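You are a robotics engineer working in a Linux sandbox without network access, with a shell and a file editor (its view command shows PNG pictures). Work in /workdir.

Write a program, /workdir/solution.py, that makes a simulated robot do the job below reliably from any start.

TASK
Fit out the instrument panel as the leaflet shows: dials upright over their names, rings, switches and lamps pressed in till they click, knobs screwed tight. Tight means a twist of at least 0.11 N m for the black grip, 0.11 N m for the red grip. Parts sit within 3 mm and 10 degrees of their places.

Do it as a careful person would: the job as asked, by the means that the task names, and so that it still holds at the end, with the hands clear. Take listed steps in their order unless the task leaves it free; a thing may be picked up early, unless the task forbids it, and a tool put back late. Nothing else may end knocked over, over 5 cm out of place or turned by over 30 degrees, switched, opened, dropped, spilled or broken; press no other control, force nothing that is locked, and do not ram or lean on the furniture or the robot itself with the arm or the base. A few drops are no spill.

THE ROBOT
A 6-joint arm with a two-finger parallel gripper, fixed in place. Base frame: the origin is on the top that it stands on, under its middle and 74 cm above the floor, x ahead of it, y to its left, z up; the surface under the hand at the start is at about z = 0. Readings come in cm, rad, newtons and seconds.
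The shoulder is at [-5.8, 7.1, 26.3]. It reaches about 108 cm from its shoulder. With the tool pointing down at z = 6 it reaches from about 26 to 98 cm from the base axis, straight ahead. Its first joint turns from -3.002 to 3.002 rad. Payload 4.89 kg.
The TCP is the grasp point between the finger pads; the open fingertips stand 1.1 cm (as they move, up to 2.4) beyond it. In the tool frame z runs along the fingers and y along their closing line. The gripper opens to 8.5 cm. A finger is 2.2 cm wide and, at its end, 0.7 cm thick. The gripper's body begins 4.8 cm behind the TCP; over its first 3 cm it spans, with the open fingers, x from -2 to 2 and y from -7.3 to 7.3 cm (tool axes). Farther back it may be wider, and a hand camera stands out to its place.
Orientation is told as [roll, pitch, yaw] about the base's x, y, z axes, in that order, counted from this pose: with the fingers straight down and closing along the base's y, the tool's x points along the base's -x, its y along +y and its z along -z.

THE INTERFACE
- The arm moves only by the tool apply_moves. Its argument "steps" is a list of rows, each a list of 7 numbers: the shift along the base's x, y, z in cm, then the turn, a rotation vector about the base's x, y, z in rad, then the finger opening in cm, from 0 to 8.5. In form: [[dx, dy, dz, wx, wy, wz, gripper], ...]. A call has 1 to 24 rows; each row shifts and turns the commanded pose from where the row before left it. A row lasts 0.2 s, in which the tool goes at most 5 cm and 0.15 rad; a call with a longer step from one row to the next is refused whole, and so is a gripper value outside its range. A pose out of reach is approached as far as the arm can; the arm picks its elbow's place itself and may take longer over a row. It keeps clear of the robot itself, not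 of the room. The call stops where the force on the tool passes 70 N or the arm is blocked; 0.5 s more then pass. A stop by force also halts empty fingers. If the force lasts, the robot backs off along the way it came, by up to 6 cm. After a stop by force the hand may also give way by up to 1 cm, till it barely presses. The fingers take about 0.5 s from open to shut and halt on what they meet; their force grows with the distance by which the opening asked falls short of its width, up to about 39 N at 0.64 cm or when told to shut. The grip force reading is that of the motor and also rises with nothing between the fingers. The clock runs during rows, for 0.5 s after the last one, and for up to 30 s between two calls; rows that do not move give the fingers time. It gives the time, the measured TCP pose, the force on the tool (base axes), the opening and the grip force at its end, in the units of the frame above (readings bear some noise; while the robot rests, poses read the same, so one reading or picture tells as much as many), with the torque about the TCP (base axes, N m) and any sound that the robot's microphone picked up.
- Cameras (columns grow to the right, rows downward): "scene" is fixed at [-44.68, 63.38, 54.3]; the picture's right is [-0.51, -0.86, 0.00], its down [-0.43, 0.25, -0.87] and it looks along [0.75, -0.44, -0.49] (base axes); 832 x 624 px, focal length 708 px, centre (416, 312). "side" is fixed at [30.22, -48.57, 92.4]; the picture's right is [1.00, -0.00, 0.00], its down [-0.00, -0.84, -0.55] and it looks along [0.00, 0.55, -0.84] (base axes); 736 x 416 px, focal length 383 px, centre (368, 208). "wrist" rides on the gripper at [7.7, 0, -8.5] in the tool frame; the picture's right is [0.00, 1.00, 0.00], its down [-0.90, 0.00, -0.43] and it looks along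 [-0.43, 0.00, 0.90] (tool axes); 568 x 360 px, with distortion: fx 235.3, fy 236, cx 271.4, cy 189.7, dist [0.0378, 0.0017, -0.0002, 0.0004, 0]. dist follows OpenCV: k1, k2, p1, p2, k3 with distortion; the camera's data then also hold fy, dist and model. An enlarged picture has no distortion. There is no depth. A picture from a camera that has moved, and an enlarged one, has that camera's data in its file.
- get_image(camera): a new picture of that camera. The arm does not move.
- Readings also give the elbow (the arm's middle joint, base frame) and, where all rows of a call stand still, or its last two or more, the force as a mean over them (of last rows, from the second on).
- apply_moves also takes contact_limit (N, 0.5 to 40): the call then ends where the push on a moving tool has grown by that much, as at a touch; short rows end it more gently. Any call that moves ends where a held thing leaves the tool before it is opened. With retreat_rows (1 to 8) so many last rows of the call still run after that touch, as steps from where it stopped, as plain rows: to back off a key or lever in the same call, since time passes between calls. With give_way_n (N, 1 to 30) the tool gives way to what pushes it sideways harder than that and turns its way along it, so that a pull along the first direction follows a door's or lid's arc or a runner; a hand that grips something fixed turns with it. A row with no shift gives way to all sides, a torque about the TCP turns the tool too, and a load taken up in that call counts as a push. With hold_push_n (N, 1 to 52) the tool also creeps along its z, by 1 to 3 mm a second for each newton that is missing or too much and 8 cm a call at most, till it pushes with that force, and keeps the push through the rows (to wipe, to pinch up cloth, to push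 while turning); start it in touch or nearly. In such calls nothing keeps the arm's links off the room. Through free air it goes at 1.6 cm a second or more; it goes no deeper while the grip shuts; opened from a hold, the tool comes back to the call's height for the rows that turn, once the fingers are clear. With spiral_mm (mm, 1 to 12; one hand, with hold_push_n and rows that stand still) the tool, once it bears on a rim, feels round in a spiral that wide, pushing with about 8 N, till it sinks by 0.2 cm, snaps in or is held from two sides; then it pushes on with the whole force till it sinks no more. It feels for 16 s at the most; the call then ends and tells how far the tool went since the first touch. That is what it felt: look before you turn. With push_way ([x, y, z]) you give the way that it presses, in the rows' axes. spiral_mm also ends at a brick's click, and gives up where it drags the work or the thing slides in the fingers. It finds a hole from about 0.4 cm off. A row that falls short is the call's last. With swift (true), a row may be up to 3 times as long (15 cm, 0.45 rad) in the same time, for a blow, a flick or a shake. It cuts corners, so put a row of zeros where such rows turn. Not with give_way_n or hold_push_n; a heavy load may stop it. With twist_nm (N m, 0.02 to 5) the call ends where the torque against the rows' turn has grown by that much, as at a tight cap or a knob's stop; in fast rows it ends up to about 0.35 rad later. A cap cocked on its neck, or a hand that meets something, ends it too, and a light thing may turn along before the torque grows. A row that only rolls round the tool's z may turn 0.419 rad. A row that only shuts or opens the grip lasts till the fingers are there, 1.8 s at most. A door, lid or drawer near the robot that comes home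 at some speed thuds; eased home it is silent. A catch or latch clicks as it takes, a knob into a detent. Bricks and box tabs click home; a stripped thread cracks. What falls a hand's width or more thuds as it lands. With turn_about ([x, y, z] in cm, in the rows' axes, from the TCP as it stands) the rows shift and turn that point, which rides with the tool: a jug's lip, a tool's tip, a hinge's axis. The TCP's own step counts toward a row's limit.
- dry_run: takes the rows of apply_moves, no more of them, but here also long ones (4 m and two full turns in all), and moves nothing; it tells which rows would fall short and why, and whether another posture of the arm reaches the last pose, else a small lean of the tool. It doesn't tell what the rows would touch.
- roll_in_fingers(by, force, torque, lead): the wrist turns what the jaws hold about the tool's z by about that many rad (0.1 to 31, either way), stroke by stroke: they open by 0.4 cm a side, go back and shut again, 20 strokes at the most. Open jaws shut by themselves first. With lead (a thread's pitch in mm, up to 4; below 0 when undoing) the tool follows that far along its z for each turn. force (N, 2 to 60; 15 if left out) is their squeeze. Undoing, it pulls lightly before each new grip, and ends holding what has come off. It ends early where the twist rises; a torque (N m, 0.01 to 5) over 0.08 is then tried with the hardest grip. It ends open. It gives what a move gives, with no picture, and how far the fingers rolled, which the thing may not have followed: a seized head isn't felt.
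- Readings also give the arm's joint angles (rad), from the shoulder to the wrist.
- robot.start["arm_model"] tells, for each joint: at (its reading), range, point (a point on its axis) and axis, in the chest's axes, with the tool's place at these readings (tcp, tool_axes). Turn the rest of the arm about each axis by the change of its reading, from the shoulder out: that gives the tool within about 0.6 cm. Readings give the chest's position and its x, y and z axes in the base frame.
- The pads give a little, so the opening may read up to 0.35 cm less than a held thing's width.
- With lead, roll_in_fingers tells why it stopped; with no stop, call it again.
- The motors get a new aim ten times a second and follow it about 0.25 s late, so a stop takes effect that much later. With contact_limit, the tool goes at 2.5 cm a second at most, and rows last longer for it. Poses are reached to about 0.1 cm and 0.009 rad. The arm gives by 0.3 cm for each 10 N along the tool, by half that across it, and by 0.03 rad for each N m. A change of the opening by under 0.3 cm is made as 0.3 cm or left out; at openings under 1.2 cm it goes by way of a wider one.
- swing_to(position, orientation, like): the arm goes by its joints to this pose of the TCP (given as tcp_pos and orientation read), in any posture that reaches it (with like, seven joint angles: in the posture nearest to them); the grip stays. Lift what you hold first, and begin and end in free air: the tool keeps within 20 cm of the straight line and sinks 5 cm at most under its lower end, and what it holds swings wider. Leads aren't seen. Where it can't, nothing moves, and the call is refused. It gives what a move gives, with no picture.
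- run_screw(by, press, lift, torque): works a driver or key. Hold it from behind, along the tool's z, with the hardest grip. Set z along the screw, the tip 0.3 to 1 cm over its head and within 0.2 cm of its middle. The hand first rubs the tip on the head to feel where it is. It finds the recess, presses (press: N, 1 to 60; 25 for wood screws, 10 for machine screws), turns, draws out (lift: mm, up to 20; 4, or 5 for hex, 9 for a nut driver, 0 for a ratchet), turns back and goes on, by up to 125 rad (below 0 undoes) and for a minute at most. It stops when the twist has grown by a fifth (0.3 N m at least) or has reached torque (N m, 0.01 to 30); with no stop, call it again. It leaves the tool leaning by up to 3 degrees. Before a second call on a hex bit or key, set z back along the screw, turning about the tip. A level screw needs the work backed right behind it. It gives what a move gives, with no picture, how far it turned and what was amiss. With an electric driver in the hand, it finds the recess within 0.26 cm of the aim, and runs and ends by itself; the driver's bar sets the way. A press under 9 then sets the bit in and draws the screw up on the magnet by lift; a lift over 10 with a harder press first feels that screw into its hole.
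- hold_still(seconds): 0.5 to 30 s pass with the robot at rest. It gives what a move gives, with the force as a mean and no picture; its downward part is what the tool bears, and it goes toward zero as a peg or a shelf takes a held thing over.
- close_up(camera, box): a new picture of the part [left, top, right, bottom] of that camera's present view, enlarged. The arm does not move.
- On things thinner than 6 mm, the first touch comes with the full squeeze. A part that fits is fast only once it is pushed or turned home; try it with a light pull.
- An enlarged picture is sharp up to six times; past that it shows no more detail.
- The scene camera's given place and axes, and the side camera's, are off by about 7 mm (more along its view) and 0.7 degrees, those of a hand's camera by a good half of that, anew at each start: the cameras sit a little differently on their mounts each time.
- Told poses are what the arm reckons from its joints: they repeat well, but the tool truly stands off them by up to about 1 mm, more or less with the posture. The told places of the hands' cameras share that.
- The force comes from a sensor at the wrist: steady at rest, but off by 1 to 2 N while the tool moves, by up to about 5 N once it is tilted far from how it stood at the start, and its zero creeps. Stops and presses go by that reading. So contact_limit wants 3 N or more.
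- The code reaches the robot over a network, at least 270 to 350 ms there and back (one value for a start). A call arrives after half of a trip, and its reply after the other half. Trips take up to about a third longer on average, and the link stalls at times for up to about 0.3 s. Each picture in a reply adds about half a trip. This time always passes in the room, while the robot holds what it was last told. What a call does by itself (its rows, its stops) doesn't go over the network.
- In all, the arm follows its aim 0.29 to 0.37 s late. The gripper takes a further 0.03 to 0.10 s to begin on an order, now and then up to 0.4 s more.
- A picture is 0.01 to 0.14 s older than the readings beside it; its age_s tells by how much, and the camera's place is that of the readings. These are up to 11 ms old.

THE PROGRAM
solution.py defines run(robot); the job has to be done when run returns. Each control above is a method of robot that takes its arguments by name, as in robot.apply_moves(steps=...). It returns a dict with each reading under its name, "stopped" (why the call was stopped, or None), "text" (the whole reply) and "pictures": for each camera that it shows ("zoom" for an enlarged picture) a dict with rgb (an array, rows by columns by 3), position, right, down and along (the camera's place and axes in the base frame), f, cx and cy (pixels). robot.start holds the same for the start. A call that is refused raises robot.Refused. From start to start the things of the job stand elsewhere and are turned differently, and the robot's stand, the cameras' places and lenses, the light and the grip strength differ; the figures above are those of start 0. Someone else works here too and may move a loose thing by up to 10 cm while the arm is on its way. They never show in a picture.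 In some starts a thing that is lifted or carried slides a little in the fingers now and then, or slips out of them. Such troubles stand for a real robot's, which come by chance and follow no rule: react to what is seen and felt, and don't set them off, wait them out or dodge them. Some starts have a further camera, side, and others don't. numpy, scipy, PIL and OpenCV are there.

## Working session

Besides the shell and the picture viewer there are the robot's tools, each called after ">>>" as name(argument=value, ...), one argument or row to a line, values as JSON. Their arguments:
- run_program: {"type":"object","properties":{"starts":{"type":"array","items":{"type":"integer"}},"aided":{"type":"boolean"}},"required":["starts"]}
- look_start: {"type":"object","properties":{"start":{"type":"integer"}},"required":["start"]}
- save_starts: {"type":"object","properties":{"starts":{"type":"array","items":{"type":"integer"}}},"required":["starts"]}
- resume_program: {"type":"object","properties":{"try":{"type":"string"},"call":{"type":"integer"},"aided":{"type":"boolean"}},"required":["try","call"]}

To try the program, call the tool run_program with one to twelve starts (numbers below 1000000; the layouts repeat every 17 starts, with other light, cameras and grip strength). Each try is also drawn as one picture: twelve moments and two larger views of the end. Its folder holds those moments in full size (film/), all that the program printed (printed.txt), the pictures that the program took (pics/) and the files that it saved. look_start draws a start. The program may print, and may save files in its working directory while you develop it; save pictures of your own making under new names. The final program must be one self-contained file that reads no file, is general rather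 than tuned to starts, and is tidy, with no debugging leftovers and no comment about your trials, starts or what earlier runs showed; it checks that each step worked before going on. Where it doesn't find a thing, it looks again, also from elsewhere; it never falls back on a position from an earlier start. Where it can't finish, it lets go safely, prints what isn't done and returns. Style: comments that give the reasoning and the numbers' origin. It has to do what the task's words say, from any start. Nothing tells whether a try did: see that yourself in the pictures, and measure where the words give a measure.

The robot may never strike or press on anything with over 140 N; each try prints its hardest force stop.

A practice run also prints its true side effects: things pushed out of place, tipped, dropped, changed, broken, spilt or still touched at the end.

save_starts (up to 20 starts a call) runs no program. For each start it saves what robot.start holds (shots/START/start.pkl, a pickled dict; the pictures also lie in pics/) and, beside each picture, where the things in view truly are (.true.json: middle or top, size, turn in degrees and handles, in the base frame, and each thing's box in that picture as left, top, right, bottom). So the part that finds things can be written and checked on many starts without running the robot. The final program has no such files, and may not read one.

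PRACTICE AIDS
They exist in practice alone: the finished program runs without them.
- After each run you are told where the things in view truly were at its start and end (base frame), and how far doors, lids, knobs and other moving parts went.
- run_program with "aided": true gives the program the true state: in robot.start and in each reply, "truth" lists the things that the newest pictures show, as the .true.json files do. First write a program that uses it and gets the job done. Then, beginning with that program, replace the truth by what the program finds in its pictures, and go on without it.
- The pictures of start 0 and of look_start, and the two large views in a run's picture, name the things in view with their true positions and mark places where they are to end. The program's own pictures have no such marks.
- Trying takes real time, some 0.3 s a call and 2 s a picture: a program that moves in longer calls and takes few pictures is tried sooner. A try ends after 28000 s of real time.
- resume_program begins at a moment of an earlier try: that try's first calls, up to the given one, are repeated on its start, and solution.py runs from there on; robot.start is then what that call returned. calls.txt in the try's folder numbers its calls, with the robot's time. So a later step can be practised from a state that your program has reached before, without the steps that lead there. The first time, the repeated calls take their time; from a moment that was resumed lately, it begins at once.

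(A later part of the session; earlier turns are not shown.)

```bash
cd /workdir && cat src/10_geom.py src/20_arm.py
```

```text
import re
from collections import namedtuple

import cv2
import numpy as np
from scipy.ndimage import gaussian_filter1d
from scipy.optimize import least_squares, minimize
from scipy.spatial.transform import Rotation

# Lengths are in cm, angles in rad and forces in N throughout.


class Trouble(Exception):
    """A step did not work as it should."""


def wrap(angle):
    return (angle + np.pi) % (2 * np.pi) - np.pi


def unit(angle):
    """Level unit vector(s) in the plane."""
    return np.stack([np.cos(angle), np.sin(angle)], -1)


def turn2(angle):
    c, s = np.cos(angle), np.sin(angle)
    return np.array([[c, -s], [s, c]])


def turn3(angle):
    return Rotation.from_rotvec([0, 0, angle]).as_matrix()


def at_height(xy, z):
    xy = np.asarray(xy, float)[..., :2]
    return np.concatenate([xy, np.broadcast_to(z, xy.shape[:-1])[..., None]], -1)


def sample(image, uv):
    """An image's values at pixel places of any shape; zero outside it."""
    flat = np.asarray(uv, np.float32).reshape(-1, 2)
    count, width = len(flat), 1024   # remap takes no side longer than 32767
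    grid = np.zeros((-(-max(count, 1) // width) * width, 2), np.float32)
    grid[:count] = flat
    values = cv2.remap(image, grid.reshape(-1, width, 2), None, cv2.INTER_LINEAR)
    return values.reshape((-1,) + image.shape[2:])[:count].reshape(uv.shape[:-1] + image.shape[2:])


FINGERS_DOWN = np.diag([-1.0, 1.0, -1.0])


def tool_axes(orientation):
    return Rotation.from_euler("xyz", orientation).as_matrix() @ FINGERS_DOWN


class Pose:
    """A tool pose.  The hand camera looks along `heading`, the jaws close across it, and
    `lean` swings the fingers about their closing line towards the camera's side."""

    def __init__(self, position, heading, lean=0.0):
        self.p, self.heading, self.lean = np.array(position, float), float(heading), float(lean)
        self.R = tool_axes([0.0, self.lean, self.heading])

    def shifted(self, shift):
        return Pose(self.p + shift, self.heading, self.lean)

    def at(self, z):
        return Pose(at_height(self.p, z), self.heading, self.lean)


class View:
    """One picture with its camera.  `error` is the mounting error in the camera's own axes:
    three shifts, then a rotation vector."""

    def __init__(self, picture, error=None):
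        self.picture = picture
        self.rgb = picture["rgb"]
        u, _, vt = np.linalg.svd(np.array([picture["right"], picture["down"], picture["along"]], float).T)
        self.told_c, self.told_R = np.array(picture["position"], float), u @ vt
        self.c, self.R = self.told_c, self.told_R
        if error is not None:
            self.c = self.c + self.R @ error[:3]
            self.R = self.R @ Rotation.from_rotvec(error[3:]).as_matrix()
        self.f = np.array([picture["f"], picture.get("fy", picture["f"])])
        # The told centre counts from the picture's corner, arrays from the first pixel's middle.
        self.centre = np.array([picture["cx"], picture["cy"]]) - 0.5
        self.dist = np.array(picture.get("dist", np.zeros(5)), float)
        self.size = np.array(self.rgb.shape[1::-1])
        self._smooth = None

    @property
    def smooth(self):
        if self._smooth is None:
            self._smooth = cv2.GaussianBlur(self.rgb.astype(np.float32), (0, 0), 0.7)
        return self._smooth

    def project(self, points):
        q = (np.asarray(points, float) - self.c) @ self.R
        depth = np.maximum(q[..., 2], 1e-3)
        x, y = np.clip(q[..., 0] / depth, -9, 9), np.clip(q[..., 1] / depth, -9, 9)
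        k1, k2, p1, p2, k3 = self.dist
        r2 = x * x + y * y
        k = 1 + r2 * (k1 + r2 * (k2 + r2 * k3))
        bent = np.stack([x * k + 2 * p1 * x * y + p2 * (r2 + 2 * x * x),
                         y * k + 2 * p2 * x * y + p1 * (r2 + 2 * y * y)], -1)
        return bent * self.f + self.centre

    def inside(self, uv, margin=2):
        return ((uv >= margin) & (uv <= self.size - 1 - margin)).all(-1)

    def rays(self, uv):
        flat = ((np.asarray(uv, float) - self.centre) / self.f).reshape(-1, 1, 2)
        if self.dist.any():
            flat = cv2.undistortPoints(flat, np.eye(3), self.dist)
        return at_height(flat.reshape(-1, 2), 1.0) @ self.R.T

    def on_level(self, uv, z):
        """Where the pixels' rays meet the level plane at height z."""
        rays = self.rays(uv)
        return (self.c + rays * ((z - self.c[2]) / rays[:, 2])[:, None])[:, :2]

    def sample(self, uv):
        return sample(self.smooth, uv)


def level_grid(centre, half, step, angle=0.0):
    """Points of a level grid about `centre`, as rows by columns by 2, y growing with the rows."""
    nx, ny = np.round(np.broadcast_to(half, 2) / step).astype(int)
    grid = np.stack(np.meshgrid(np.arange(-nx, nx + 1), np.arange(-ny, ny + 1)), -1) * step
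    return grid @ turn2(angle).T + np.asarray(centre)[:2]


def pixel_size(view, point):
    """How many cm a pixel spans at a point."""
    return float((point - view.c) @ view.R[:, 2] / view.f[0])


def plan_view(view, centre, half, step, z, blur):
    """The level plane at height z as seen from straight above, blurred to about `blur` cm."""
    image = view.sample(view.project(at_height(level_grid(centre, half, step), z)))
    more = blur ** 2 - (1.1 * pixel_size(view, at_height(centre, z))) ** 2
    return cv2.GaussianBlur(image, (0, 0), np.sqrt(more) / step) if more > 0 else image


def edge_field(image, step, faint):
    """Edge directions as vectors of double the angle (so that light-to-dark equals dark-to-light),
    whose length nears 1 where the colours change by much more than the share `faint` per cm."""
    dy, dx = np.gradient(np.log(image + 12), step, axis=(0, 1))
    strength = (dx * dx + dy * dy).mean(-1) + faint ** 2
    return np.dstack([(dx * dx - dy * dy).mean(-1) / strength, (2 * dx * dy).mean(-1) / strength]).astype(np.float32)


# ---------------------------------------------------------------------------------------------
# The arm
# ---------------------------------------------------------------------------------------------

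OPEN = 8.5
ROW_SHIFT, ROW_TURN, ROWS = 4.6, 0.14, 24   # a little under the interface's limits for a row
USUAL, FLIPPED = 1, -1                      # the wrist's two postures: the sign of its middle joint
MAST = (-8.0, -17.0)                        # the mast on the robot's own stand


def tip_reach(gap):
    """How far the fingertips stand beyond the TCP, as felt by touching the bench."""
    return float(np.interp(gap, [0, 1.8, 3.0, 5.0, 6.5, 8.5], [2.35, 2.35, 2.28, 2.0, 1.7, 1.08]))


class Kinematics:
    """Closed-form joint angles, with the lengths taken from the robot's own arm model."""

    def __init__(self, start):
        model = start["arm_model"]
        chest = np.array(start["chest position"])
        point, axis = np.array(model["point"]) + chest, np.array(model["axis"])
        side = axis[1]

        def length(a, b):
            d = point[b] - point[a]
            return np.linalg.norm(d - side * (d @ side))

        self.shoulder = point[0]
        self.upper, self.fore = length(1, 3), length(3, 4)
        self.offset = (point[5] - point[0]) @ side
        self.wrist, self.hand = abs(axis[5:7] @ (np.array(model["tcp"]) + chest - point[5]))
        self.low, self.high = np.array(model["range"]).T
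        self.tall = []      # solids high enough for the forearm and the wrist to meet

    def radius(self, p):
        return float(np.linalg.norm(p[:2] - self.shoulder[:2]))

    def bearing(self, p):
        return float(np.arctan2(p[1] - self.shoulder[1], p[0] - self.shoulder[0]))

    def joints(self, pose, posture):
        """The seven joint readings for a pose, or None if the links cannot span it."""
        along = pose.R[:, 2]
        centre = pose.p - self.hand * along
        if self.radius(centre) <= self.offset:
            return None
        q1 = self.bearing(centre) - np.arcsin(self.offset / self.radius(centre))
        out, side = at_height(unit(q1), 0.0), at_height(unit(q1 + np.pi / 2), 0.0)
        link = posture * np.cross(along, side)
        link /= np.linalg.norm(link) + 1e-9
        end = centre - self.wrist * link - self.shoulder
        x, z = end @ out, end[2]
        cos3 = (x * x + z * z - self.upper ** 2 - self.fore ** 2) / (2 * self.upper * self.fore)
        if abs(cos3) > 1:
            return None
        q3 = np.arccos(cos3)
        q2 = np.arctan2(x, z) - np.arctan2(self.fore * np.sin(q3), self.upper + self.fore * cos3)
        middle = (self.low[4] + self.high[4]) / 2
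        q4 = middle + wrap(q2 + q3 - np.arctan2(-link[2], link @ out) - middle)
        q5 = np.arctan2(along @ np.cross(side, link), along @ side)
        q6 = np.arctan2(-pose.R[:, 0] @ np.cross(along, link), -pose.R[:, 0] @ link)
        return np.array([q1, q2, 0.0, q3, q4, q5, q6])

    def place(self, q):
        """TCP and tool axes for joint readings."""
        out, side = at_height(unit(q[0]), 0.0), at_height(unit(q[0] + np.pi / 2), 0.0)
        up = np.array([0.0, 0.0, 1.0])
        pitch = q[1] + q[3] - q[4]
        link = out * np.cos(pitch) - up * np.sin(pitch)
        along = side * np.cos(q[5]) + np.cross(side, link) * np.sin(q[5])
        x = -link * np.cos(q[6]) - np.cross(along, link) * np.sin(q[6])
        p = (self.shoulder + self.upper * (out * np.sin(q[1]) + up * np.cos(q[1]))
             + self.fore * (out * np.sin(q[1] + q[3]) + up * np.cos(q[1] + q[3]))
             + self.offset * side + self.wrist * link + self.hand * along)
        return p, np.stack([x, np.cross(along, x), along], 1)

    def allows(self, pose, posture, spare=0.0):
        """Joint readings if the pose is within the joints' ranges, with the arm off itself and the room.

        By dry runs, the forearm meets the shoulder once the elbow is bent beyond 2.79 rad, and
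        the wrist does once its centre is within 19 to 20 cm of the first axis.  An elbow of at
        least 0.25 rad leaves some stretch for small corrections."""
        q = self.joints(pose, posture)
        if q is None or not 0.25 + spare <= q[3] <= 2.77 - spare / 4:
            return None
        if self.radius(pose.p - self.hand * pose.R[:, 2]) < 20.0 + 4 * spare:
            return None
        margin = np.array([0.05, 0.05, 0.0, 0.0, 0.04, 0.05, 0.13]) + spare * np.array([1, 1, 0, 0, 0.3, 1, 1])
        if ((q < self.low + margin) | (q > self.high - margin)).any():
            return None
        out, side, up = turn3(q[0]).T
        elbow = self.shoulder + self.upper * (out * np.sin(q[1]) + up * np.cos(q[1]))
        # Leaning back, the upper arm (radius 6.5) may meet the mast (radius 3.5) on the stand.
        upper = np.linspace(self.shoulder, elbow, 5)[:, None] + np.array([0.0, 7.0, 14.0])[:, None] * side
        if np.linalg.norm(upper[..., :2] - MAST, axis=-1).min() < 10.5:
            return None
        # The forearm's end and the wrist (radius 5.5) are level with the top of the leaflet when the hand is low.
        fore = out * np.sin(q[1] + q[3]) + up * np.cos(q[1] + q[3])
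        wrist = elbow + self.fore * fore + np.r_[np.array([-3.0, 2.0, 8.0, self.offset])[:, None] * side, [-7 * fore, -14 * fore]]
        return q if all(solid.distance(wrist).min() > 6.5 + 8 * spare for solid in self.tall) else None


class Arm:
    """Moves the tool to absolute poses and keeps the latest readings."""

    def __init__(self, robot):
        self.robot, self.reading = robot, robot.start
        self.kin = Kinematics(robot.start)
        self.gap = min(OPEN, robot.start["finger_gap"])
        self.aim_p, self.aim_R = self.p, self.R
        self.heard = ""
        camera = View(robot.start["pictures"]["wrist"])
        self.camera_at = self.R.T @ (camera.c - self.p)
        self.camera_axes = self.R.T @ camera.R
        self.camera_error = np.zeros(6)

    @property
    def p(self):
        return np.array(self.reading["tcp_pos"], float)

    @property
    def R(self):
        return tool_axes(self.reading["orientation"])

    @property
    def force(self):
        return np.array(self.reading.get("mean force", self.reading["contact_force"]), float)

    @property
    def width(self):
        return self.reading["finger_gap"]

    @property
    def posture(self):
        return USUAL if self.reading["joint angles"][5] > 0 else FLIPPED

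    @property
    def pose(self):
        """The commanded pose."""
        heading = np.arctan2(-self.aim_R[0, 1], self.aim_R[1, 1])
        lean = np.arctan2(self.aim_R[2, 0], -self.aim_R[2, 2])
        return Pose(self.aim_p, heading, lean)

    def call(self, name, **arguments):
        reply = getattr(self.robot, name)(**arguments)
        self.reading = reply
        self.heard += reply["text"]
        return reply

    def resync(self):
        self.aim_p, self.aim_R = self.p, self.R

    def rows(self, rows, **options):
        """Runs rows of any number; True if they all ran as asked.

        Rows count from the commanded pose, which the replies don't tell, so it is tracked here.
        Under load it lies beyond the measured one by the arm's give: 0.3 cm for 10 N along the
        tool.  A reading in free air that is off by more than the arm's accuracy resets it."""
        for first in range(0, len(rows), ROWS):
            part = np.array(rows[first:first + ROWS], float)
            before = self.aim_p
            reply = self.call("apply_moves", steps=part.tolist(), **options)
            self.gap = part[-1, 6]
            self.aim_p = self.aim_p + part[:, :3].sum(0)
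            for row in part:
                self.aim_R = Rotation.from_rotvec(row[3:6]).as_matrix() @ self.aim_R
            if "on the row's line" in reply["text"] and not part[:, 3:6].any() and part[:, :3].any():
                way = (self.aim_p - before) / np.linalg.norm(self.aim_p - before)
                self.aim_p = before + way * ((self.p - before) @ way)
            elif reply["stopped"] or "out of reach" in reply["text"]:
                self.resync()
            elif "hold_push_n" in options:
                self.aim_p = self.p - [0, 0, 0.03 * self.force[2]]
            elif np.linalg.norm(self.force) < 3 and not part[-1, :6].any():
                if np.linalg.norm(self.p - self.aim_p) > 0.16:
                    self.aim_p = self.p
                if Rotation.from_matrix(self.R @ self.aim_R.T).magnitude() > 0.016:
                    self.aim_R = self.R
            if reply["stopped"] or "out of reach" in reply["text"]:
                return False
        return True

    def in_reach(self, route, then=(), gap=None):
        """Asks the robot whether it can follow a route, thinned out to fit one call, and then more poses."""
        picks = np.unique(np.linspace(len(route) - 1, 0, min(len(route), ROWS - len(then))).round().astype(int))
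        rows, p, R = [], self.aim_p, self.aim_R
        for pose in [route[i] for i in picks] + list(then):
            rows.append([*(pose.p - p), *Rotation.from_matrix(pose.R @ R.T).as_rotvec(), self.gap if gap is None else gap])
            p, R = pose.p, pose.R
        return "fall short" not in self.robot.dry_run(steps=np.array(rows).tolist())["text"]

    def rows_through(self, poses, gap=None, step=ROW_SHIFT):
        """Rows from the commanded pose through the given poses, each leg a straight line."""
        gap = self.gap if gap is None else gap
        rows, p, R = [], self.aim_p, self.aim_R
        for pose in poses:
            shift, turn = pose.p - p, Rotation.from_matrix(pose.R @ R.T).as_rotvec()
            count = int(max(1, np.ceil(np.linalg.norm(shift) / step), np.ceil(np.linalg.norm(turn) / ROW_TURN)))
            rows += [[*(shift / count), *(turn / count), gap]] * count
            p, R = pose.p, pose.R
        return rows

    def still(self, count=1, gap=None):
        return [[0, 0, 0, 0, 0, 0, self.gap if gap is None else gap]] * count

    def go(self, *poses, gap=None, step=ROW_SHIFT, rest=1, **options):
        return self.rows(self.rows_through(poses, gap, step) + self.still(rest, gap), **options)

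    def jaws(self, gap):
        self.rows(self.still(3, gap))

    def settle(self, pose, within=0.035):
        """Goes to a pose close by, and takes out what the joints' friction leaves over."""
        self.go(pose)
        for _ in range(2):
            miss = pose.p - self.p
            if not within < np.linalg.norm(miss[:2]) < 0.5:
                break
            self.rows([[miss[0], miss[1], 0, 0, 0, 0, self.gap]] + self.still())

    def view_from(self, pose):
        """The hand camera as it would stand at a pose, without a picture."""
        right, down, along = (pose.R @ self.camera_axes).T
        picture = dict(self.robot.start["pictures"]["wrist"], position=pose.p + pose.R @ self.camera_at,
                       right=right, down=down, along=along)
        return self.hand_view(picture)

    def hand_view(self, picture):
        view = View(picture, self.camera_error)
        view.tool_R = view.told_R @ self.camera_axes.T
        view.tool_p = view.told_c - view.tool_R @ self.camera_at
        view.gap = self.width
        return view

    def look(self, around=None):
        """A picture from the hand camera; enlarged to hold the given points, if any."""
        if around is None:
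            return self.hand_view(self.robot.get_image(camera="wrist")["pictures"]["wrist"])
        whole = self.view_from(self.pose)
        uv = np.clip(whole.project(around).reshape(-1, 2), 0, whole.size)
        # The picture keeps its shape, and gains no detail past six times.
        half = whole.size * np.clip((np.ptp(uv, axis=0) / whole.size).max(), 1 / 6, 0.9) / 2
        middle = np.clip((uv.min(0) + uv.max(0)) / 2, half, whole.size - half)
        box = [int(round(v)) for v in (*(middle - half), *(middle + half))]
        return self.hand_view(self.robot.close_up(camera="wrist", box=box)["pictures"]["zoom"])
```

```bash
cd /workdir && cat src/25_room.py
```

```text
# ---------------------------------------------------------------------------------------------
# Keeping clear of things
# ---------------------------------------------------------------------------------------------

class Solid:
    """A convex body, as the planes that bound it."""

    def __init__(self, normals, offsets):
        size = np.linalg.norm(normals, axis=1)
        self.normals, self.offsets = np.array(normals) / size[:, None], np.array(offsets) / size

    def distance(self, points):
        """Never more than the true distance; below zero inside."""
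        return (points @ self.normals.T - self.offsets).max(-1)

    def hides(self, eye, points):
        """Whether the body cuts the lines from the eye to the points."""
        start, slope = self.normals @ eye - self.offsets, (points - eye) @ self.normals.T
        crossing = -start / np.where(abs(slope) < 1e-9, 1e-9, slope)
        enter = np.where(slope < 0, crossing, 0.0).max(-1)
        return enter < np.where(slope >= 0, crossing, 0.995).min(-1)


def prism(outline, bottom, top):
    """An upright body over a convex outline that runs anticlockwise."""
    outline = np.asarray(outline, float)
    sides = np.roll(outline, -1, 0) - outline
    normals = np.c_[sides[:, 1], -sides[:, 0]]
    return Solid(np.r_[at_height(normals, 0.0), [[0, 0, 1], [0, 0, -1]]], np.r_[(normals * outline).sum(1), top, -bottom])


def post(centre, radius, bottom, top):
    return prism(np.asarray(centre)[:2] + radius / np.cos(np.pi / 12) * unit(np.arange(12) * np.pi / 6), bottom, top)


def block(centre, angle, half, bottom, top):
    corners = np.array([[1, -1], [1, 1], [-1, 1], [-1, -1]]) * half
    return prism(np.asarray(centre)[:2] + corners @ turn2(angle).T, bottom, top)


# The robot's own stand, measured from pictures: a plate that overhangs the bench, its round
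# foot, and the arm's base on it.
STAND = [block((2.25, -4.75), 0.0, (13.9, 16.9), 6.8, 10.1), post((0, 0), 12.0, -1, 7), post((6, 0), 7.6, 10, 33)]


def hand_points(gap):
    """Points on the hand's skin in the tool frame, from its data and from side pictures."""
    reach, half = tip_reach(gap), gap / 2
    sections = [(half, reach), (half + 0.7, reach)]
    sections += [(y, reach - back) for y in (half, half + 1.35) for back in (0.65, 1.7, 2.8, 3.9)]
    points = [(x, y, z) for x in (-1.1, 0, 1.1) for y, z in sections]
    points += [(x, y, z) for x in (-1.4, 1.4) for y, z in ((half + 3.2, reach - 5), (half / 2 + 5, -6.5), (6.8, -9.5))]
    points += [(x, y, z) for x in (-2, 2) for y in (0, 3) for z in (-4.8, -7.5)]
    points += [(*(r * unit(a)), z) for r, z in ((3.8, -10.3), (3.8, -14), (4, -18), (6, -24)) for a in np.arange(5) * np.pi / 4]
    points += [(-5.3, 2, -8.5), (-5.3, 2, -12.3), (-3, 2, -8.5)]                            # the box at its back
    points += [(6.5, 1.4, -9.5), (8.8, 1.4, -8.4), (9.7, 1.4, -10.6), (7.5, 1.4, -11.7), (5, 1, -11.3)]  # the camera
    return np.r_[points, np.array(points) * [1, -1, 1]]


def clearance(points, solids):
    return min(solid.distance(points).min() for solid in solids)


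def between(start, goal, count=None):
    """Poses along the straight line, ending at the goal, by default a row apart; headings are taken
    as they stand."""
    shift, turn, tilt = goal.p - start.p, goal.heading - start.heading, goal.lean - start.lean
    count = count or int(np.ceil(max(np.linalg.norm(shift) / 4.2, np.hypot(turn, tilt) / 0.135) - 1e-6))
    return [Pose(start.p + shift * t, start.heading + turn * t, start.lean + tilt * t) for t in np.arange(1, count + 1) / count]


class Mover:
    """Takes the hand, with what it holds, from place to place through free air."""

    def __init__(self, arm):
        self.arm, self.kin = arm, arm.kin
        self.solids = list(STAND)
        self.load = np.zeros((0, 3))    # points on the held thing, in the tool frame
        self.floor = 30.0               # how high to stay over whatever is not among the solids
        self.swing_bearing = 0.0

    def skin(self, poses, gap=None):
        points = np.r_[hand_points(self.arm.gap if gap is None else gap), self.load]
        return np.array([points @ pose.R.T + pose.p for pose in poses])

    def round_base(self, start, goal, inner, outer):
        """A way that first gets the hand upright between two distances from the first axis, where it
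        is free to turn, and follows an arc there."""
        axis = self.kin.shoulder[:2]
        ends = [Pose([np.clip(self.kin.radius(pose.p), inner, outer), self.kin.bearing(pose.p), pose.p[2]], pose.heading)
                for pose in (start, goal)]
        length = np.linalg.norm((ends[1].p - ends[0].p) * [1, max(ends[0].p[0], ends[1].p[0]), 1])
        count = int(max(length / 4.2, abs(goal.heading - start.heading) / 0.135)) + 1
        arc = [Pose(at_height(axis + pose.p[0] * unit(pose.p[1]), pose.p[2]), pose.heading) for pose in ends[:1] + between(*ends, count)]
        return between(start, arc[0]) + arc[1:] + between(arc[-1], goal)

    def routes(self, start, goal, posture):
        """Yields lists of poses from start to goal, lowest first: up, across, down."""
        first, last = self.kin.joints(start, posture), self.kin.allows(goal, posture)
        if first is None or last is None:
            return
        # The hand turns the way round that keeps its last joint within range.
        turn = (last[0] - first[0]) - (last[6] - first[6])
        goal = Pose(goal.p, start.heading + turn + wrap(goal.heading - start.heading - turn), goal.lean)
        low = self.floor - min(self.skin([Pose((0, 0, 0), 0.0, lean)])[..., 2].min() for lean in (start.lean, goal.lean))
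        room = min(1.2, clearance(self.skin([start, goal]), self.solids) - 0.1)
        for rise in ((0, 0), (0, 2), (2, 0), (2, 2), (0, 4.5), (4.5, 0), (4.5, 4.5), (0, 8), (8, 0), (8, 8), (13, 13), (18, 18)):
            up, over = start.at(max(start.p[2], low + rise[0])), goal.at(max(goal.p[2], low + rise[1]))
            for inner in (None, 25.0, 31.0, 37.0):
                across = between(up, over) if inner is None else self.round_base(up, over, inner, 85.0 if posture == USUAL else 52.0)
                route = between(start, up) + across + between(over, goal) or [goal]
                if self.passes(start, route, posture, room):
                    yield route

    def passes(self, start, route, posture, room):
        before = self.kin.joints(start, posture)
        for pose in route:
            joints = self.kin.allows(pose, posture, -0.04)
            if joints is None or abs(joints - before).max() > 1.0:
                return False
            before = joints
        fine = [pose for a, b in zip([start] + route, route) for pose in between(a, b, 2)]
        return clearance(self.skin(fine), self.solids) > room

    def can_reach(self, start, goal, posture):
        return next(self.routes(start, goal, posture), None) is not None

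    def route_to(self, goal, gap=None):
        """The first route from here that the robot's dry run passes too, or None."""
        routes = zip(range(4), self.routes(self.arm.pose, goal, self.arm.posture))
        return next((route for _, route in routes if self.arm.in_reach(route, gap=gap)), None)

    def follow(self, route, gap=None):
        if route is not None and not self.arm.go(*route, gap=gap):
            raise Trouble("the way was cut short")
        return route is not None

    def reach(self, goal, posture=None, gap=None, then=()):
        """Moves to a pose through free air, if need be by way of a home pose.  False if there is no
        way, or if the poses `then` are out of reach from there; raises Trouble if the move was stopped."""
        posture = posture or self.arm.posture
        homes = (home for home in self.homes() if self.can_reach(home, goal, posture))
        if posture != self.arm.posture and (next(homes, None) is None or not self.swing()):
            return False
        route = self.route_to(goal, gap)
        if route is None and not self.can_reach(self.arm.pose, goal, posture):
            if any(self.follow(self.route_to(home)) for home in self.homes() if self.can_reach(home, goal, posture)):
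                route = self.route_to(goal, gap)
        if route is None or (then and not self.arm.in_reach(route, then, gap)):
            return False
        return self.follow(route, gap)

    def homes(self):
        """Poses in front of the arm that both postures reach."""
        for turn in (0.0, -0.35, 0.35, -0.7, 0.7):
            bearing = self.swing_bearing + turn
            yield Pose(at_height(self.kin.shoulder[:2] + 33 * unit(bearing), 19.0), bearing - 0.4 + np.pi / 2)

    def swing(self):
        """Changes the wrist's posture.  Hops along the straight line between the two sets of joint
        angles keep the swing on a known way, on which the hand rises.  Half way the tool lies
        level, and swing_to takes a held thing past there only in a short hop."""
        posture = self.arm.posture
        points = np.r_[hand_points(self.arm.gap), self.load]
        for home in self.homes():
            first, last = self.kin.allows(home, posture), self.kin.allows(home, -posture)
            if first is None or last is None:
                continue
            way = [self.kin.place(joints) for joints in np.linspace(first, last, 13)]
            if clearance(np.array([points @ R.T + p for p, R in way]), self.solids) < 4 or not self.follow(self.route_to(home)):
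                continue
            for share in (0.33, 0.47, 0.53, 0.67, 1.0) if len(self.load) else (0.33, 0.67, 1.0):
                joints = first + (last - first) * share
                p, R = self.kin.place(joints)
                orientation = Rotation.from_matrix(R @ FINGERS_DOWN).as_euler("xyz")
                reply = self.arm.call("swing_to", position=p.tolist(), orientation=orientation.tolist(), like=joints.tolist())
                self.arm.aim_p, self.arm.aim_R = p, R
                if reply["stopped"] and "held thing" not in reply["text"]:
                    self.arm.resync()
                    raise Trouble("the wrist's swing was stopped")
            return True
        return False
```

```bash
cd /workdir && cat src/60_fitter.py
```

```text
# ---------------------------------------------------------------------------------------------
# Fetching and fitting
# ---------------------------------------------------------------------------------------------

# How each kind of part is handled, measured from pictures and by touch:
#   width  the jaws' opening on it       tips   the fingertips' height when it is picked up
#   stem   its lowest point then         rise   how much higher it stands in its seat
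#   entry  how far it goes down into or onto its seat (a knob: before it is turned)
Handling = namedtuple("Handling", "width tips stem rise entry")
HANDLING = {
    "gauge": Handling(4.80, 2.36, 0.0, 1.8, 2.1),
    "ring": Handling(5.54, 0.40, 0.0, 4.0, 1.3),
    "toggle": Handling(1.68, 2.20, 0.6, 1.9, 1.4),
    "lens": Handling(1.75, 2.50, 0.8, 1.9, 1.2),
    "key": Handling(0.59, 2.80, 0.6, 2.3, 1.4),
    "knob": Handling(2.60, 0.30, 0.0, 6.3, 0.6),
}
# What clicks in is pressed from above: the opening that puts the fingertips on the ring's band,
# either side of the lever or together on the dome, and the height of that surface when home.
PRESSES = {"ring": (4.2, 5.62), "toggle": (1.25, 5.05), "lens": (0.0, 5.7)}
KEYED = ("gauge", "toggle", "key")      # these must keep their turn
ALL_ROUND = np.arange(24) * np.pi / 12
LEANS = (0.0, 0.2, -0.2, 0.35, -0.35, 0.5, -0.5, 0.65, -0.65, 0.8, 0.95)
# What to put up with, in rising order: a swing to the wrist's other posture, a leaning hand, setting a
# part down to grip it anew, and a swing with the part in hand, which takes it 30 cm high.
SWING_COST, LEAN_COST, REGRIP_COST, LOADED_SWING_COST = 1.0, 2.5, 4.5, 9.0
Way = namedtuple("Way", "cost pose back posture gap part", defaults=[None])


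def measure(view, part, white):
    """Fits one expected part."""
    if part.kind == "gauge":
        return fit_gauge(view, part.xy, part.z)
    if part.kind == "ring":
        return fit_ring(view, part.xy, part.z)
    return fit_outline(view, part, white, turns=(-0.15, 0.0, 0.15))


def grasp_pose(part, heading, lean=0.0):
    """The pose whose fingertips are at the part's height for them.  A leaning finger has a corner
    lowest, and bears best with that corner near the part's middle."""
    how = HANDLING[part.kind]
    R = Pose((0, 0, 0), heading, lean).R
    reach = tip_reach(how.width)
    p = at_height(part.xy, 0.0) - R @ [-1.1 * np.clip(lean / 0.8, -1, 1), 0, reach]
    p[2] = part.z + how.tips + reach * np.cos(lean) + 1.1 * abs(np.sin(lean))
    return Pose(p, heading, lean)


def carried(grasp, part, xy, turn, z=0.0):
    """The tool's pose that takes a part, gripped at `grasp`, to another place, turn and height."""
    p = at_height(xy + turn2(turn) @ (grasp.p[:2] - part.xy), grasp.p[2] + z - part.z)
    return Pose(p, grasp.heading + turn, grasp.lean)


class Fitter:
    def __init__(self, robot):
        self.arm = Arm(robot)
        self.kin, self.mover = self.arm.kin, Mover(self.arm)
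        self.bench = Bench(self.arm, self.mover)
        self.held = None        # the part in the hand, as it stood when it was gripped
        self.grasp = None       # the tool's pose then

    # --- Choosing ways -------------------------------------------------------------------------

    def ways(self, pose, gaps, solids, height, slanted=False):
        """The ways to come down to a pose from `height` above it, in either posture; `slanted` lets a
        leaning hand come along its fingers.  The cost counts the joints' travel, and things that
        stand within 0.8 cm beside the fingers."""
        up, back = np.array([0.0, 0.0, 1.0]), -pose.R[:, 2]
        for posture in (USUAL, FLIPPED):
            joints = self.kin.allows(pose, posture, 0.03)
            if joints is None:
                continue
            for straight in (height, 2.0, 0.5) if slanted and pose.lean else (height,):
                path = [pose.shifted(straight * up), pose.shifted(straight * up + (height - straight) / back[2] * back)]
                if (all(self.kin.allows(step, posture, 0.03) is not None for step in path)
                        and clearance(self.mover.skin(between(pose, path[0], 4) + between(*path, 4), OPEN), self.mover.solids) > 1.3):
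                    break
            else:
                continue
            moving = 0.08 * abs(joints - self.arm.reading["joint angles"]).max()
            for choice, gap in enumerate(gaps):
                skin = hand_points(gap) @ pose.R.T + pose.p
                if clearance(skin, solids) > 0.05 and skin[:, 2].min() > 0.1:
                    room = np.array([solid.distance(skin + 0.6 * up).min() for solid in solids])
                    yield Way(moving + 0.5 * choice + 4 * (np.maximum(0.8 - room, 0) ** 2).sum(), pose, path, posture, gap)

    def go_above(self, ways, gap=None):
        """Goes to the top of the cheapest way that the robot's dry run passes all along, also 4 mm
        nearer to its base, which leaves room to correct the aim.  Returns that way, or None."""
        ways, swing = list(ways), SWING_COST if self.held is None else LOADED_SWING_COST
        for _ in range(min(len(ways), 60)):
            way = ways.pop(np.argmin([way.cost + swing * (way.posture != self.arm.posture) for way in ways]))
            inward = at_height(-0.4 * unit(self.kin.bearing(way.pose.p)), 0.0)
            then = [way.back[0], way.pose] + [pose.shifted(inward) for pose in (way.pose, *way.back)]
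            if self.mover.reach(way.back[-1], way.posture, gap, then):
                return way
        return None

    def around_seat(self, seat, but=None):
        return [solid for solid in self.bench.obstacles(but) if -0.3 < solid.distance(at_height(seat, 4.0)) < 22]

    def ways_to_seat(self, part, grasp, seat):
        """The ways to bring a part, gripped at `grasp`, to its seat.  Only an upright hand turns a knob."""
        if part.kind == "knob" and grasp.lean:
            return []
        how, solids = HANDLING[part.kind], self.around_seat(seat, part)
        turns = [self.bench.panel.angle - part.angle] if part.kind in KEYED else ALL_ROUND - grasp.heading
        return [way for turn in turns for way in self.ways(carried(grasp, part, seat, turn, how.rise),
                                                           [how.width + 0.9], solids, how.entry + 1.2)]

    def ways_to_pick(self, part, seat, leans):
        """The ways to pick a part up, with the cost of getting it into its seat."""
        how = HANDLING[part.kind]
        solids = [solid for solid in self.bench.obstacles(but=part) if solid.distance(part.middle) < 22]
        headings = {"toggle": part.angle + np.array([0.5, -0.5]) * np.pi,
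                    "key": part.angle + np.array([0, 1]) * np.pi}.get(part.kind, ALL_ROUND)
        gaps, onward = [how.width + 1.3, how.width + 0.7], {}
        for lean in leans:
            for heading in headings:
                for way in self.ways(grasp_pose(part, heading, lean), gaps, solids, OVER_ALL + 0.3 - how.tips - part.z, True):
                    key = (heading * (part.kind in KEYED), lean)
                    if key not in onward:
                        onward[key] = self.ways_to_seat(part, way.pose, seat)
                    later = [to.cost + LOADED_SWING_COST * (to.posture != way.posture) for to in onward[key]]
                    later += [REGRIP_COST] * (part.kind not in ON_RACKS)
                    if later:
                        doubt = 3 * (part.score < SURE[part.kind])
                        yield way._replace(cost=way.cost + (LEAN_COST + 6 * lean ** 2) * (lean != 0) + min(later) + doubt, part=part)

    # --- Picking up ----------------------------------------------------------------------------

    def close_look(self, part):
        around = at_height(level_grid(part.xy, part.radius + 1.0, part.radius + 1.0), part.middle[2])
        return measure(self.arm.look(around), part, self.bench.white)

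    def holds(self, part):
        return abs(self.arm.width - HANDLING[part.kind].width) < 0.3

    def go_to_pick(self, parts, seat, tried):
        """Goes over the handiest of the parts.  The hand leans only where an upright one doesn't get at
        any: close to the arm's base, or at the end of its reach.  Grips that have failed cost more."""
        for leans, limit in ((LEANS[:1], LEAN_COST + 1), (LEANS, np.inf)):
            ways = [way._replace(cost=way.cost + sum(2.0 for pose in tried if np.linalg.norm(pose.p - way.pose.p) < 2
                                                     and abs(wrap(pose.heading - way.pose.heading)) < 0.8))
                    for part in parts for way in self.ways_to_pick(part, seat, leans)]
            way = self.go_above((way for way in ways if way.cost < limit), OPEN)
            if way is not None:
                return way
        raise Trouble("there is no way to grip it")

    def pick(self, name, seat):
        """Picks up a part of this name.  Things may have been moved since they were last seen, so
        the grip is aimed by pictures from right above, and planned anew if they differ."""
        near, tried = None, []
        for _ in range(8):
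            if not self.bench.search([name], near):
                raise Trouble("it was not found")
            parts = self.bench.named(name)
            if name not in ("bezel ring", "toggle"):
                parts = [max(parts, key=lambda part: part.score)]
            way = self.go_to_pick(parts, seat, tried)
            part = way.part
            tried.append(way.pose)
            near = part.xy
            self.bench.look()
            seen = self.close_look(part)
            print("  seen", seen.name, seen.xy.round(2), "%.0f" % np.degrees(wrap(seen.angle)), "%.2f" % seen.score, "lean", way.pose.lean, way.posture)
            self.bench.parts = [other for other in self.bench.parts if np.linalg.norm(other.xy - part.xy) > 2 or other.kind != part.kind]
            if seen.score < 0.85 * SURE[seen.kind]:
                continue
            self.bench.parts.append(seen)
            aimed = grasp_pose(seen, way.pose.heading + (seen.angle - part.angle) * (seen.kind in ("toggle", "key")), way.pose.lean)
            skin = hand_points(way.gap) @ aimed.R.T + aimed.p
            if seen.name == name and np.linalg.norm(seen.xy - part.xy) < 0.6 and clearance(skin, self.bench.obstacles(but=seen)) > 0:
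                if self.grip(seen, aimed, way):
                    return
        raise Trouble("it could not be gripped")

    def back_out(self, path):
        """Leaves along a path, or straight for its end if that is barred."""
        if not self.arm.go(*path) and not self.arm.go(path[-1]):
            raise Trouble("the hand cannot back out")

    def grip(self, part, pose, way):
        arm = self.arm
        path = [Pose(step.p + pose.p - way.pose.p, pose.heading, pose.lean) for step in way.back]
        arm.go(path[1], gap=way.gap, rest=2)
        # Down to the height of the tallest loose part at speed, then feeling for anything in the way.
        if pose.lean or part.z:
            down = arm.go(path[0], pose, step=0.5, contact_limit=7)
        else:
            down = (arm.go(pose.at(pose.p[2] + 5.1 - HANDLING[part.kind].tips), rest=0)
                    and arm.go(pose, step=0.5, contact_limit=7))
        if down:
            arm.settle(pose)
            arm.jaws(0.0)
        if not down or not self.holds(part):
            print("  no grip", down, arm.width)
            arm.jaws(way.gap)
            self.back_out(path)
            return False
        self.bench.parts.remove(part)
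        self.held, self.grasp = part, Pose(arm.p, pose.heading, pose.lean)
        self.in_hand = self.close_look(part)
        stem = at_height(part.xy, part.z + HANDLING[part.kind].stem)
        self.mover.load = (np.r_[part.points, [stem]] - pose.p) @ pose.R
        arm.go(pose.shifted([0, 0, min(2.0, path[0].p[2] - pose.p[2])]), step=0.6, rest=0)
        self.back_out(path)
        if not self.holds(part):
            raise Trouble("it was lost in lifting")
        return True

    def let_go(self, gap):
        self.arm.jaws(gap)
        self.held, self.mover.load = None, np.zeros((0, 3))

    def set_down(self):
        """Puts the held part on a free spot of the bench that an upright hand reaches."""
        part, grasp, arm = self.held, self.grasp, self.arm
        solids = self.bench.obstacles()
        spots = self.bench.panel.to_base(level_grid((0, -8), (46, 14), 2.0).reshape(-1, 2))
        room = np.min([solid.distance(at_height(spots, 1.0)) for solid in solids], axis=0) - part.radius
        costs = np.linalg.norm(spots - arm.p[:2], axis=1) + 10 * np.maximum(5 - room, 0)
        gap = HANDLING[part.kind].width + 1.0
        handy = (spot for spot in spots[np.argsort(costs)] if all(
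            self.kin.allows(Pose(at_height(spot, 2.0), self.kin.bearing(spot) + 1.2), posture, 0.1) is not None for posture in (USUAL, FLIPPED)))
        for _, spot in zip(range(12), handy):
            way = self.go_above(way for turn in ALL_ROUND[::2] for way in self.ways(carried(grasp, part, spot, turn), [gap], solids, OVER_ALL + 0.3))
            if way is None:
                continue
            arm.go(way.back[0], way.pose.shifted([0, 0, 5.0]), rest=0)
            arm.go(way.pose.shifted([0, 0, -0.3]), step=0.4, contact_limit=5, rest=0)
            if arm.p[2] < way.pose.p[2] + 0.9:
                self.let_go(gap)
                self.bench.parts.append(Part(part.name, spot, part.angle + way.pose.heading - grasp.heading, part.score))
            self.back_out(way.back)
            if self.held is None:
                return
        raise Trouble("there is no place to set it down")

    # --- Fitting -------------------------------------------------------------------------------

    def seat(self, way):
        """Lowers the held part into its seat from the top of a way."""
        part, arm = self.held, self.arm
        how = HANDLING[part.kind]
        if not self.holds(part):
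            raise Trouble("it was lost on the way")
        turn = way.pose.heading - self.grasp.heading
        was = turn2(turn) @ (self.in_hand.xy - self.grasp.p[:2])
        seen = self.close_look(Part(part.name, arm.p[:2] + was, part.angle + turn, z=part.z + arm.p[2] - self.grasp.p[2]))
        slid = seen.xy - arm.p[:2] - was
        print("  in hand", "score %.2f %.2f" % (self.in_hand.score, seen.score), "at grip", (turn2(-self.grasp.heading) @ (self.in_hand.xy - self.grasp.p[:2])).round(2),
              "slid", (turn2(-way.pose.heading) @ slid).round(2), "turn %.1f" % np.degrees(wrap(seen.angle - turn - self.in_hand.angle)))
        pose = way.pose
        arm.settle(pose.shifted([0, 0, how.entry + 0.4]))
        before = arm.p
        arm.go(arm.pose.at(pose.p[2] - 0.2), step=0.25, contact_limit=5, rest=0)
        if arm.p[2] > pose.p[2] + min(0.5, how.entry / 2):
            print("  spiral from %.2f" % (arm.p[2] - pose.p[2]))
            arm.rows(arm.still(3), hold_push_n=10, spiral_mm=4, push_way=[0, 0, -1])
        print("  seated %.2f" % (arm.p[2] - pose.p[2]), "moved", (arm.p - before)[:2].round(2), "off", (arm.p - pose.p)[:2].round(2))
        if arm.p[2] > pose.p[2] + min(0.5, how.entry / 2):
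            self.rise(way.back[-1].p[2])
            raise Trouble("it did not go into its seat")

    def ease(self):
        """Takes a push off the tool, down to about 3 N, so that nothing jumps when the jaws open."""
        if self.arm.force[2] > 4:
            self.arm.go(self.arm.pose.shifted([0, 0, 0.03 * (self.arm.force[2] - 3)]))

    def clicked(self):
        return re.search(r"heard:.*(snap|click)", self.arm.heard) is not None

    def press(self, kind, seat):
        """Presses a seated part from above, harder and harder, till it clicks."""
        arm = self.arm
        gap, top = PRESSES[kind]
        # A toggle's head leaves room beside its lever only along its long side.
        headings = self.bench.panel.angle + np.array([0, np.pi]) if kind == "toggle" else arm.pose.heading + ALL_ROUND
        way = self.go_above((way for heading in headings for way in self.ways(
            Pose(at_height(seat, top + tip_reach(gap)), heading), [gap], self.around_seat(seat), 3.5)), gap)
        if way is None:
            raise Trouble("there is no way to press it")
        pose = way.pose
        if abs(arm.width - gap) > 0.3:
            arm.jaws(gap)
        arm.settle(pose.shifted([0, 0, 0.8]))
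        arm.go(arm.pose.at(pose.p[2] - 0.3), step=0.2, contact_limit=5, rest=0)
        for force in (24, 37, 50):
            if not self.clicked():
                arm.rows(arm.still(6), hold_push_n=force)
                print("  pressed", force, "%.2f" % (arm.p[2] - pose.p[2]), self.clicked())
        self.rise(pose.p[2] + 2.6)
        if not self.clicked():
            raise Trouble("it did not click")

    def rise(self, z):
        """Straight up.  Fingers that pressed on something may be told that they have lost it."""
        for _ in range(3):
            if self.arm.go(self.arm.pose.at(z)):
                return
        raise Trouble("the hand cannot rise")

    def screw(self, way):
        """Turns a knob down its M6 stud (pitch 1 mm) to twice the twist asked for."""
        arm, rolled, start = self.arm, 0.0, self.arm.p[2]
        for _ in range(5):
            reply = arm.call("roll_in_fingers", by=24, force=15, torque=0.22, lead=1.0)
            arm.resync()
            arm.gap = arm.width
            rolled += float(re.search(r"fingers rolled: ([-\d.]+)", reply["text"]).group(1))
            if "stopped:" in reply["text"]:
                break
        self.held, self.mover.load = None, np.zeros((0, 3))
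        print("  rolled %.1f sank %.2f" % (rolled, start - arm.p[2]), "rose to the torque" in reply["text"])
        self.rise(start + 3.0)
        if "rose to the torque" not in reply["text"]:
            raise Trouble("it did not get tight")

    def fit(self, name, seat):
        arm = self.arm
        for _ in range(3):
            self.pick(name, seat)
            way = self.go_above(way for way in self.ways_to_seat(self.held, self.grasp, seat)
                                if way.posture == arm.posture or self.held.kind in ON_RACKS)
            if way is not None:
                break
            print("  set down")
            self.set_down()
        else:
            raise Trouble("its seat is out of reach")
        part = self.held
        how = HANDLING[part.kind]
        arm.heard = ""
        self.seat(way)
        if part.kind == "knob":
            self.screw(way)
        else:
            if part.kind in PRESSES and not self.clicked() and not way.pose.lean:
                arm.rows(arm.still(6), hold_push_n=16)
                print("  pushed %.2f" % (arm.p[2] - way.pose.p[2]), self.clicked(), "off", (arm.p - way.pose.p)[:2].round(2))
            self.ease()
            self.let_go(way.gap)
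            self.rise(OVER_ALL + 1.5)
            if part.kind in PRESSES and not self.clicked():
                self.press(part.kind, seat)
            if part.kind == "gauge":
                seen = self.close_look(Part(name, seat, z=how.rise))
                print("  check", seen.name, (seen.xy - seat).round(2), "%.1f" % np.degrees(wrap(seen.angle - self.bench.panel.angle)), "%.2f" % seen.score)
        self.bench.fitted.append(post(seat, part.radius, 0.0, SHAPES[part.kind][:, 2].max() + how.rise))


def steps():
    """The leaflet's steps in their order: which part goes where on the panel."""
    return ([(name + " gauge", seat) for name, seat in DIAL_SEATS.items()]
            + [("bezel ring", seat) for seat in DIAL_SEATS.values()]
            + [("toggle", seat) for seat in SLOTS]
            + [(name + " lens", seat) for name, seat in LAMP_SEATS.items()]
            + [(name + " knob", seat) for name, seat in STUDS.items()]
            + [("starter key", (0.0, 0.0))])


def work(robot):
    fitter = Fitter(robot)
    bench = fitter.bench
    bench.find_panel()
    bench.search([name for name, _ in steps()])
    print("parts", len(bench.parts), "t", fitter.arm.reading["time_s"])
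    for name, seat in steps():
        print(name, fitter.arm.reading["time_s"], fitter.arm.posture)
        try:
            fitter.fit(name, bench.panel.to_base(seat))
        except Trouble as trouble:
            print("!!", trouble)
            break
    bench.go_over_panel((0, 0), 20, 0.0)
    fitter.arm.look(at_height(bench.panel.to_base(PANEL_OUTLINE), PANEL_TOP))
```

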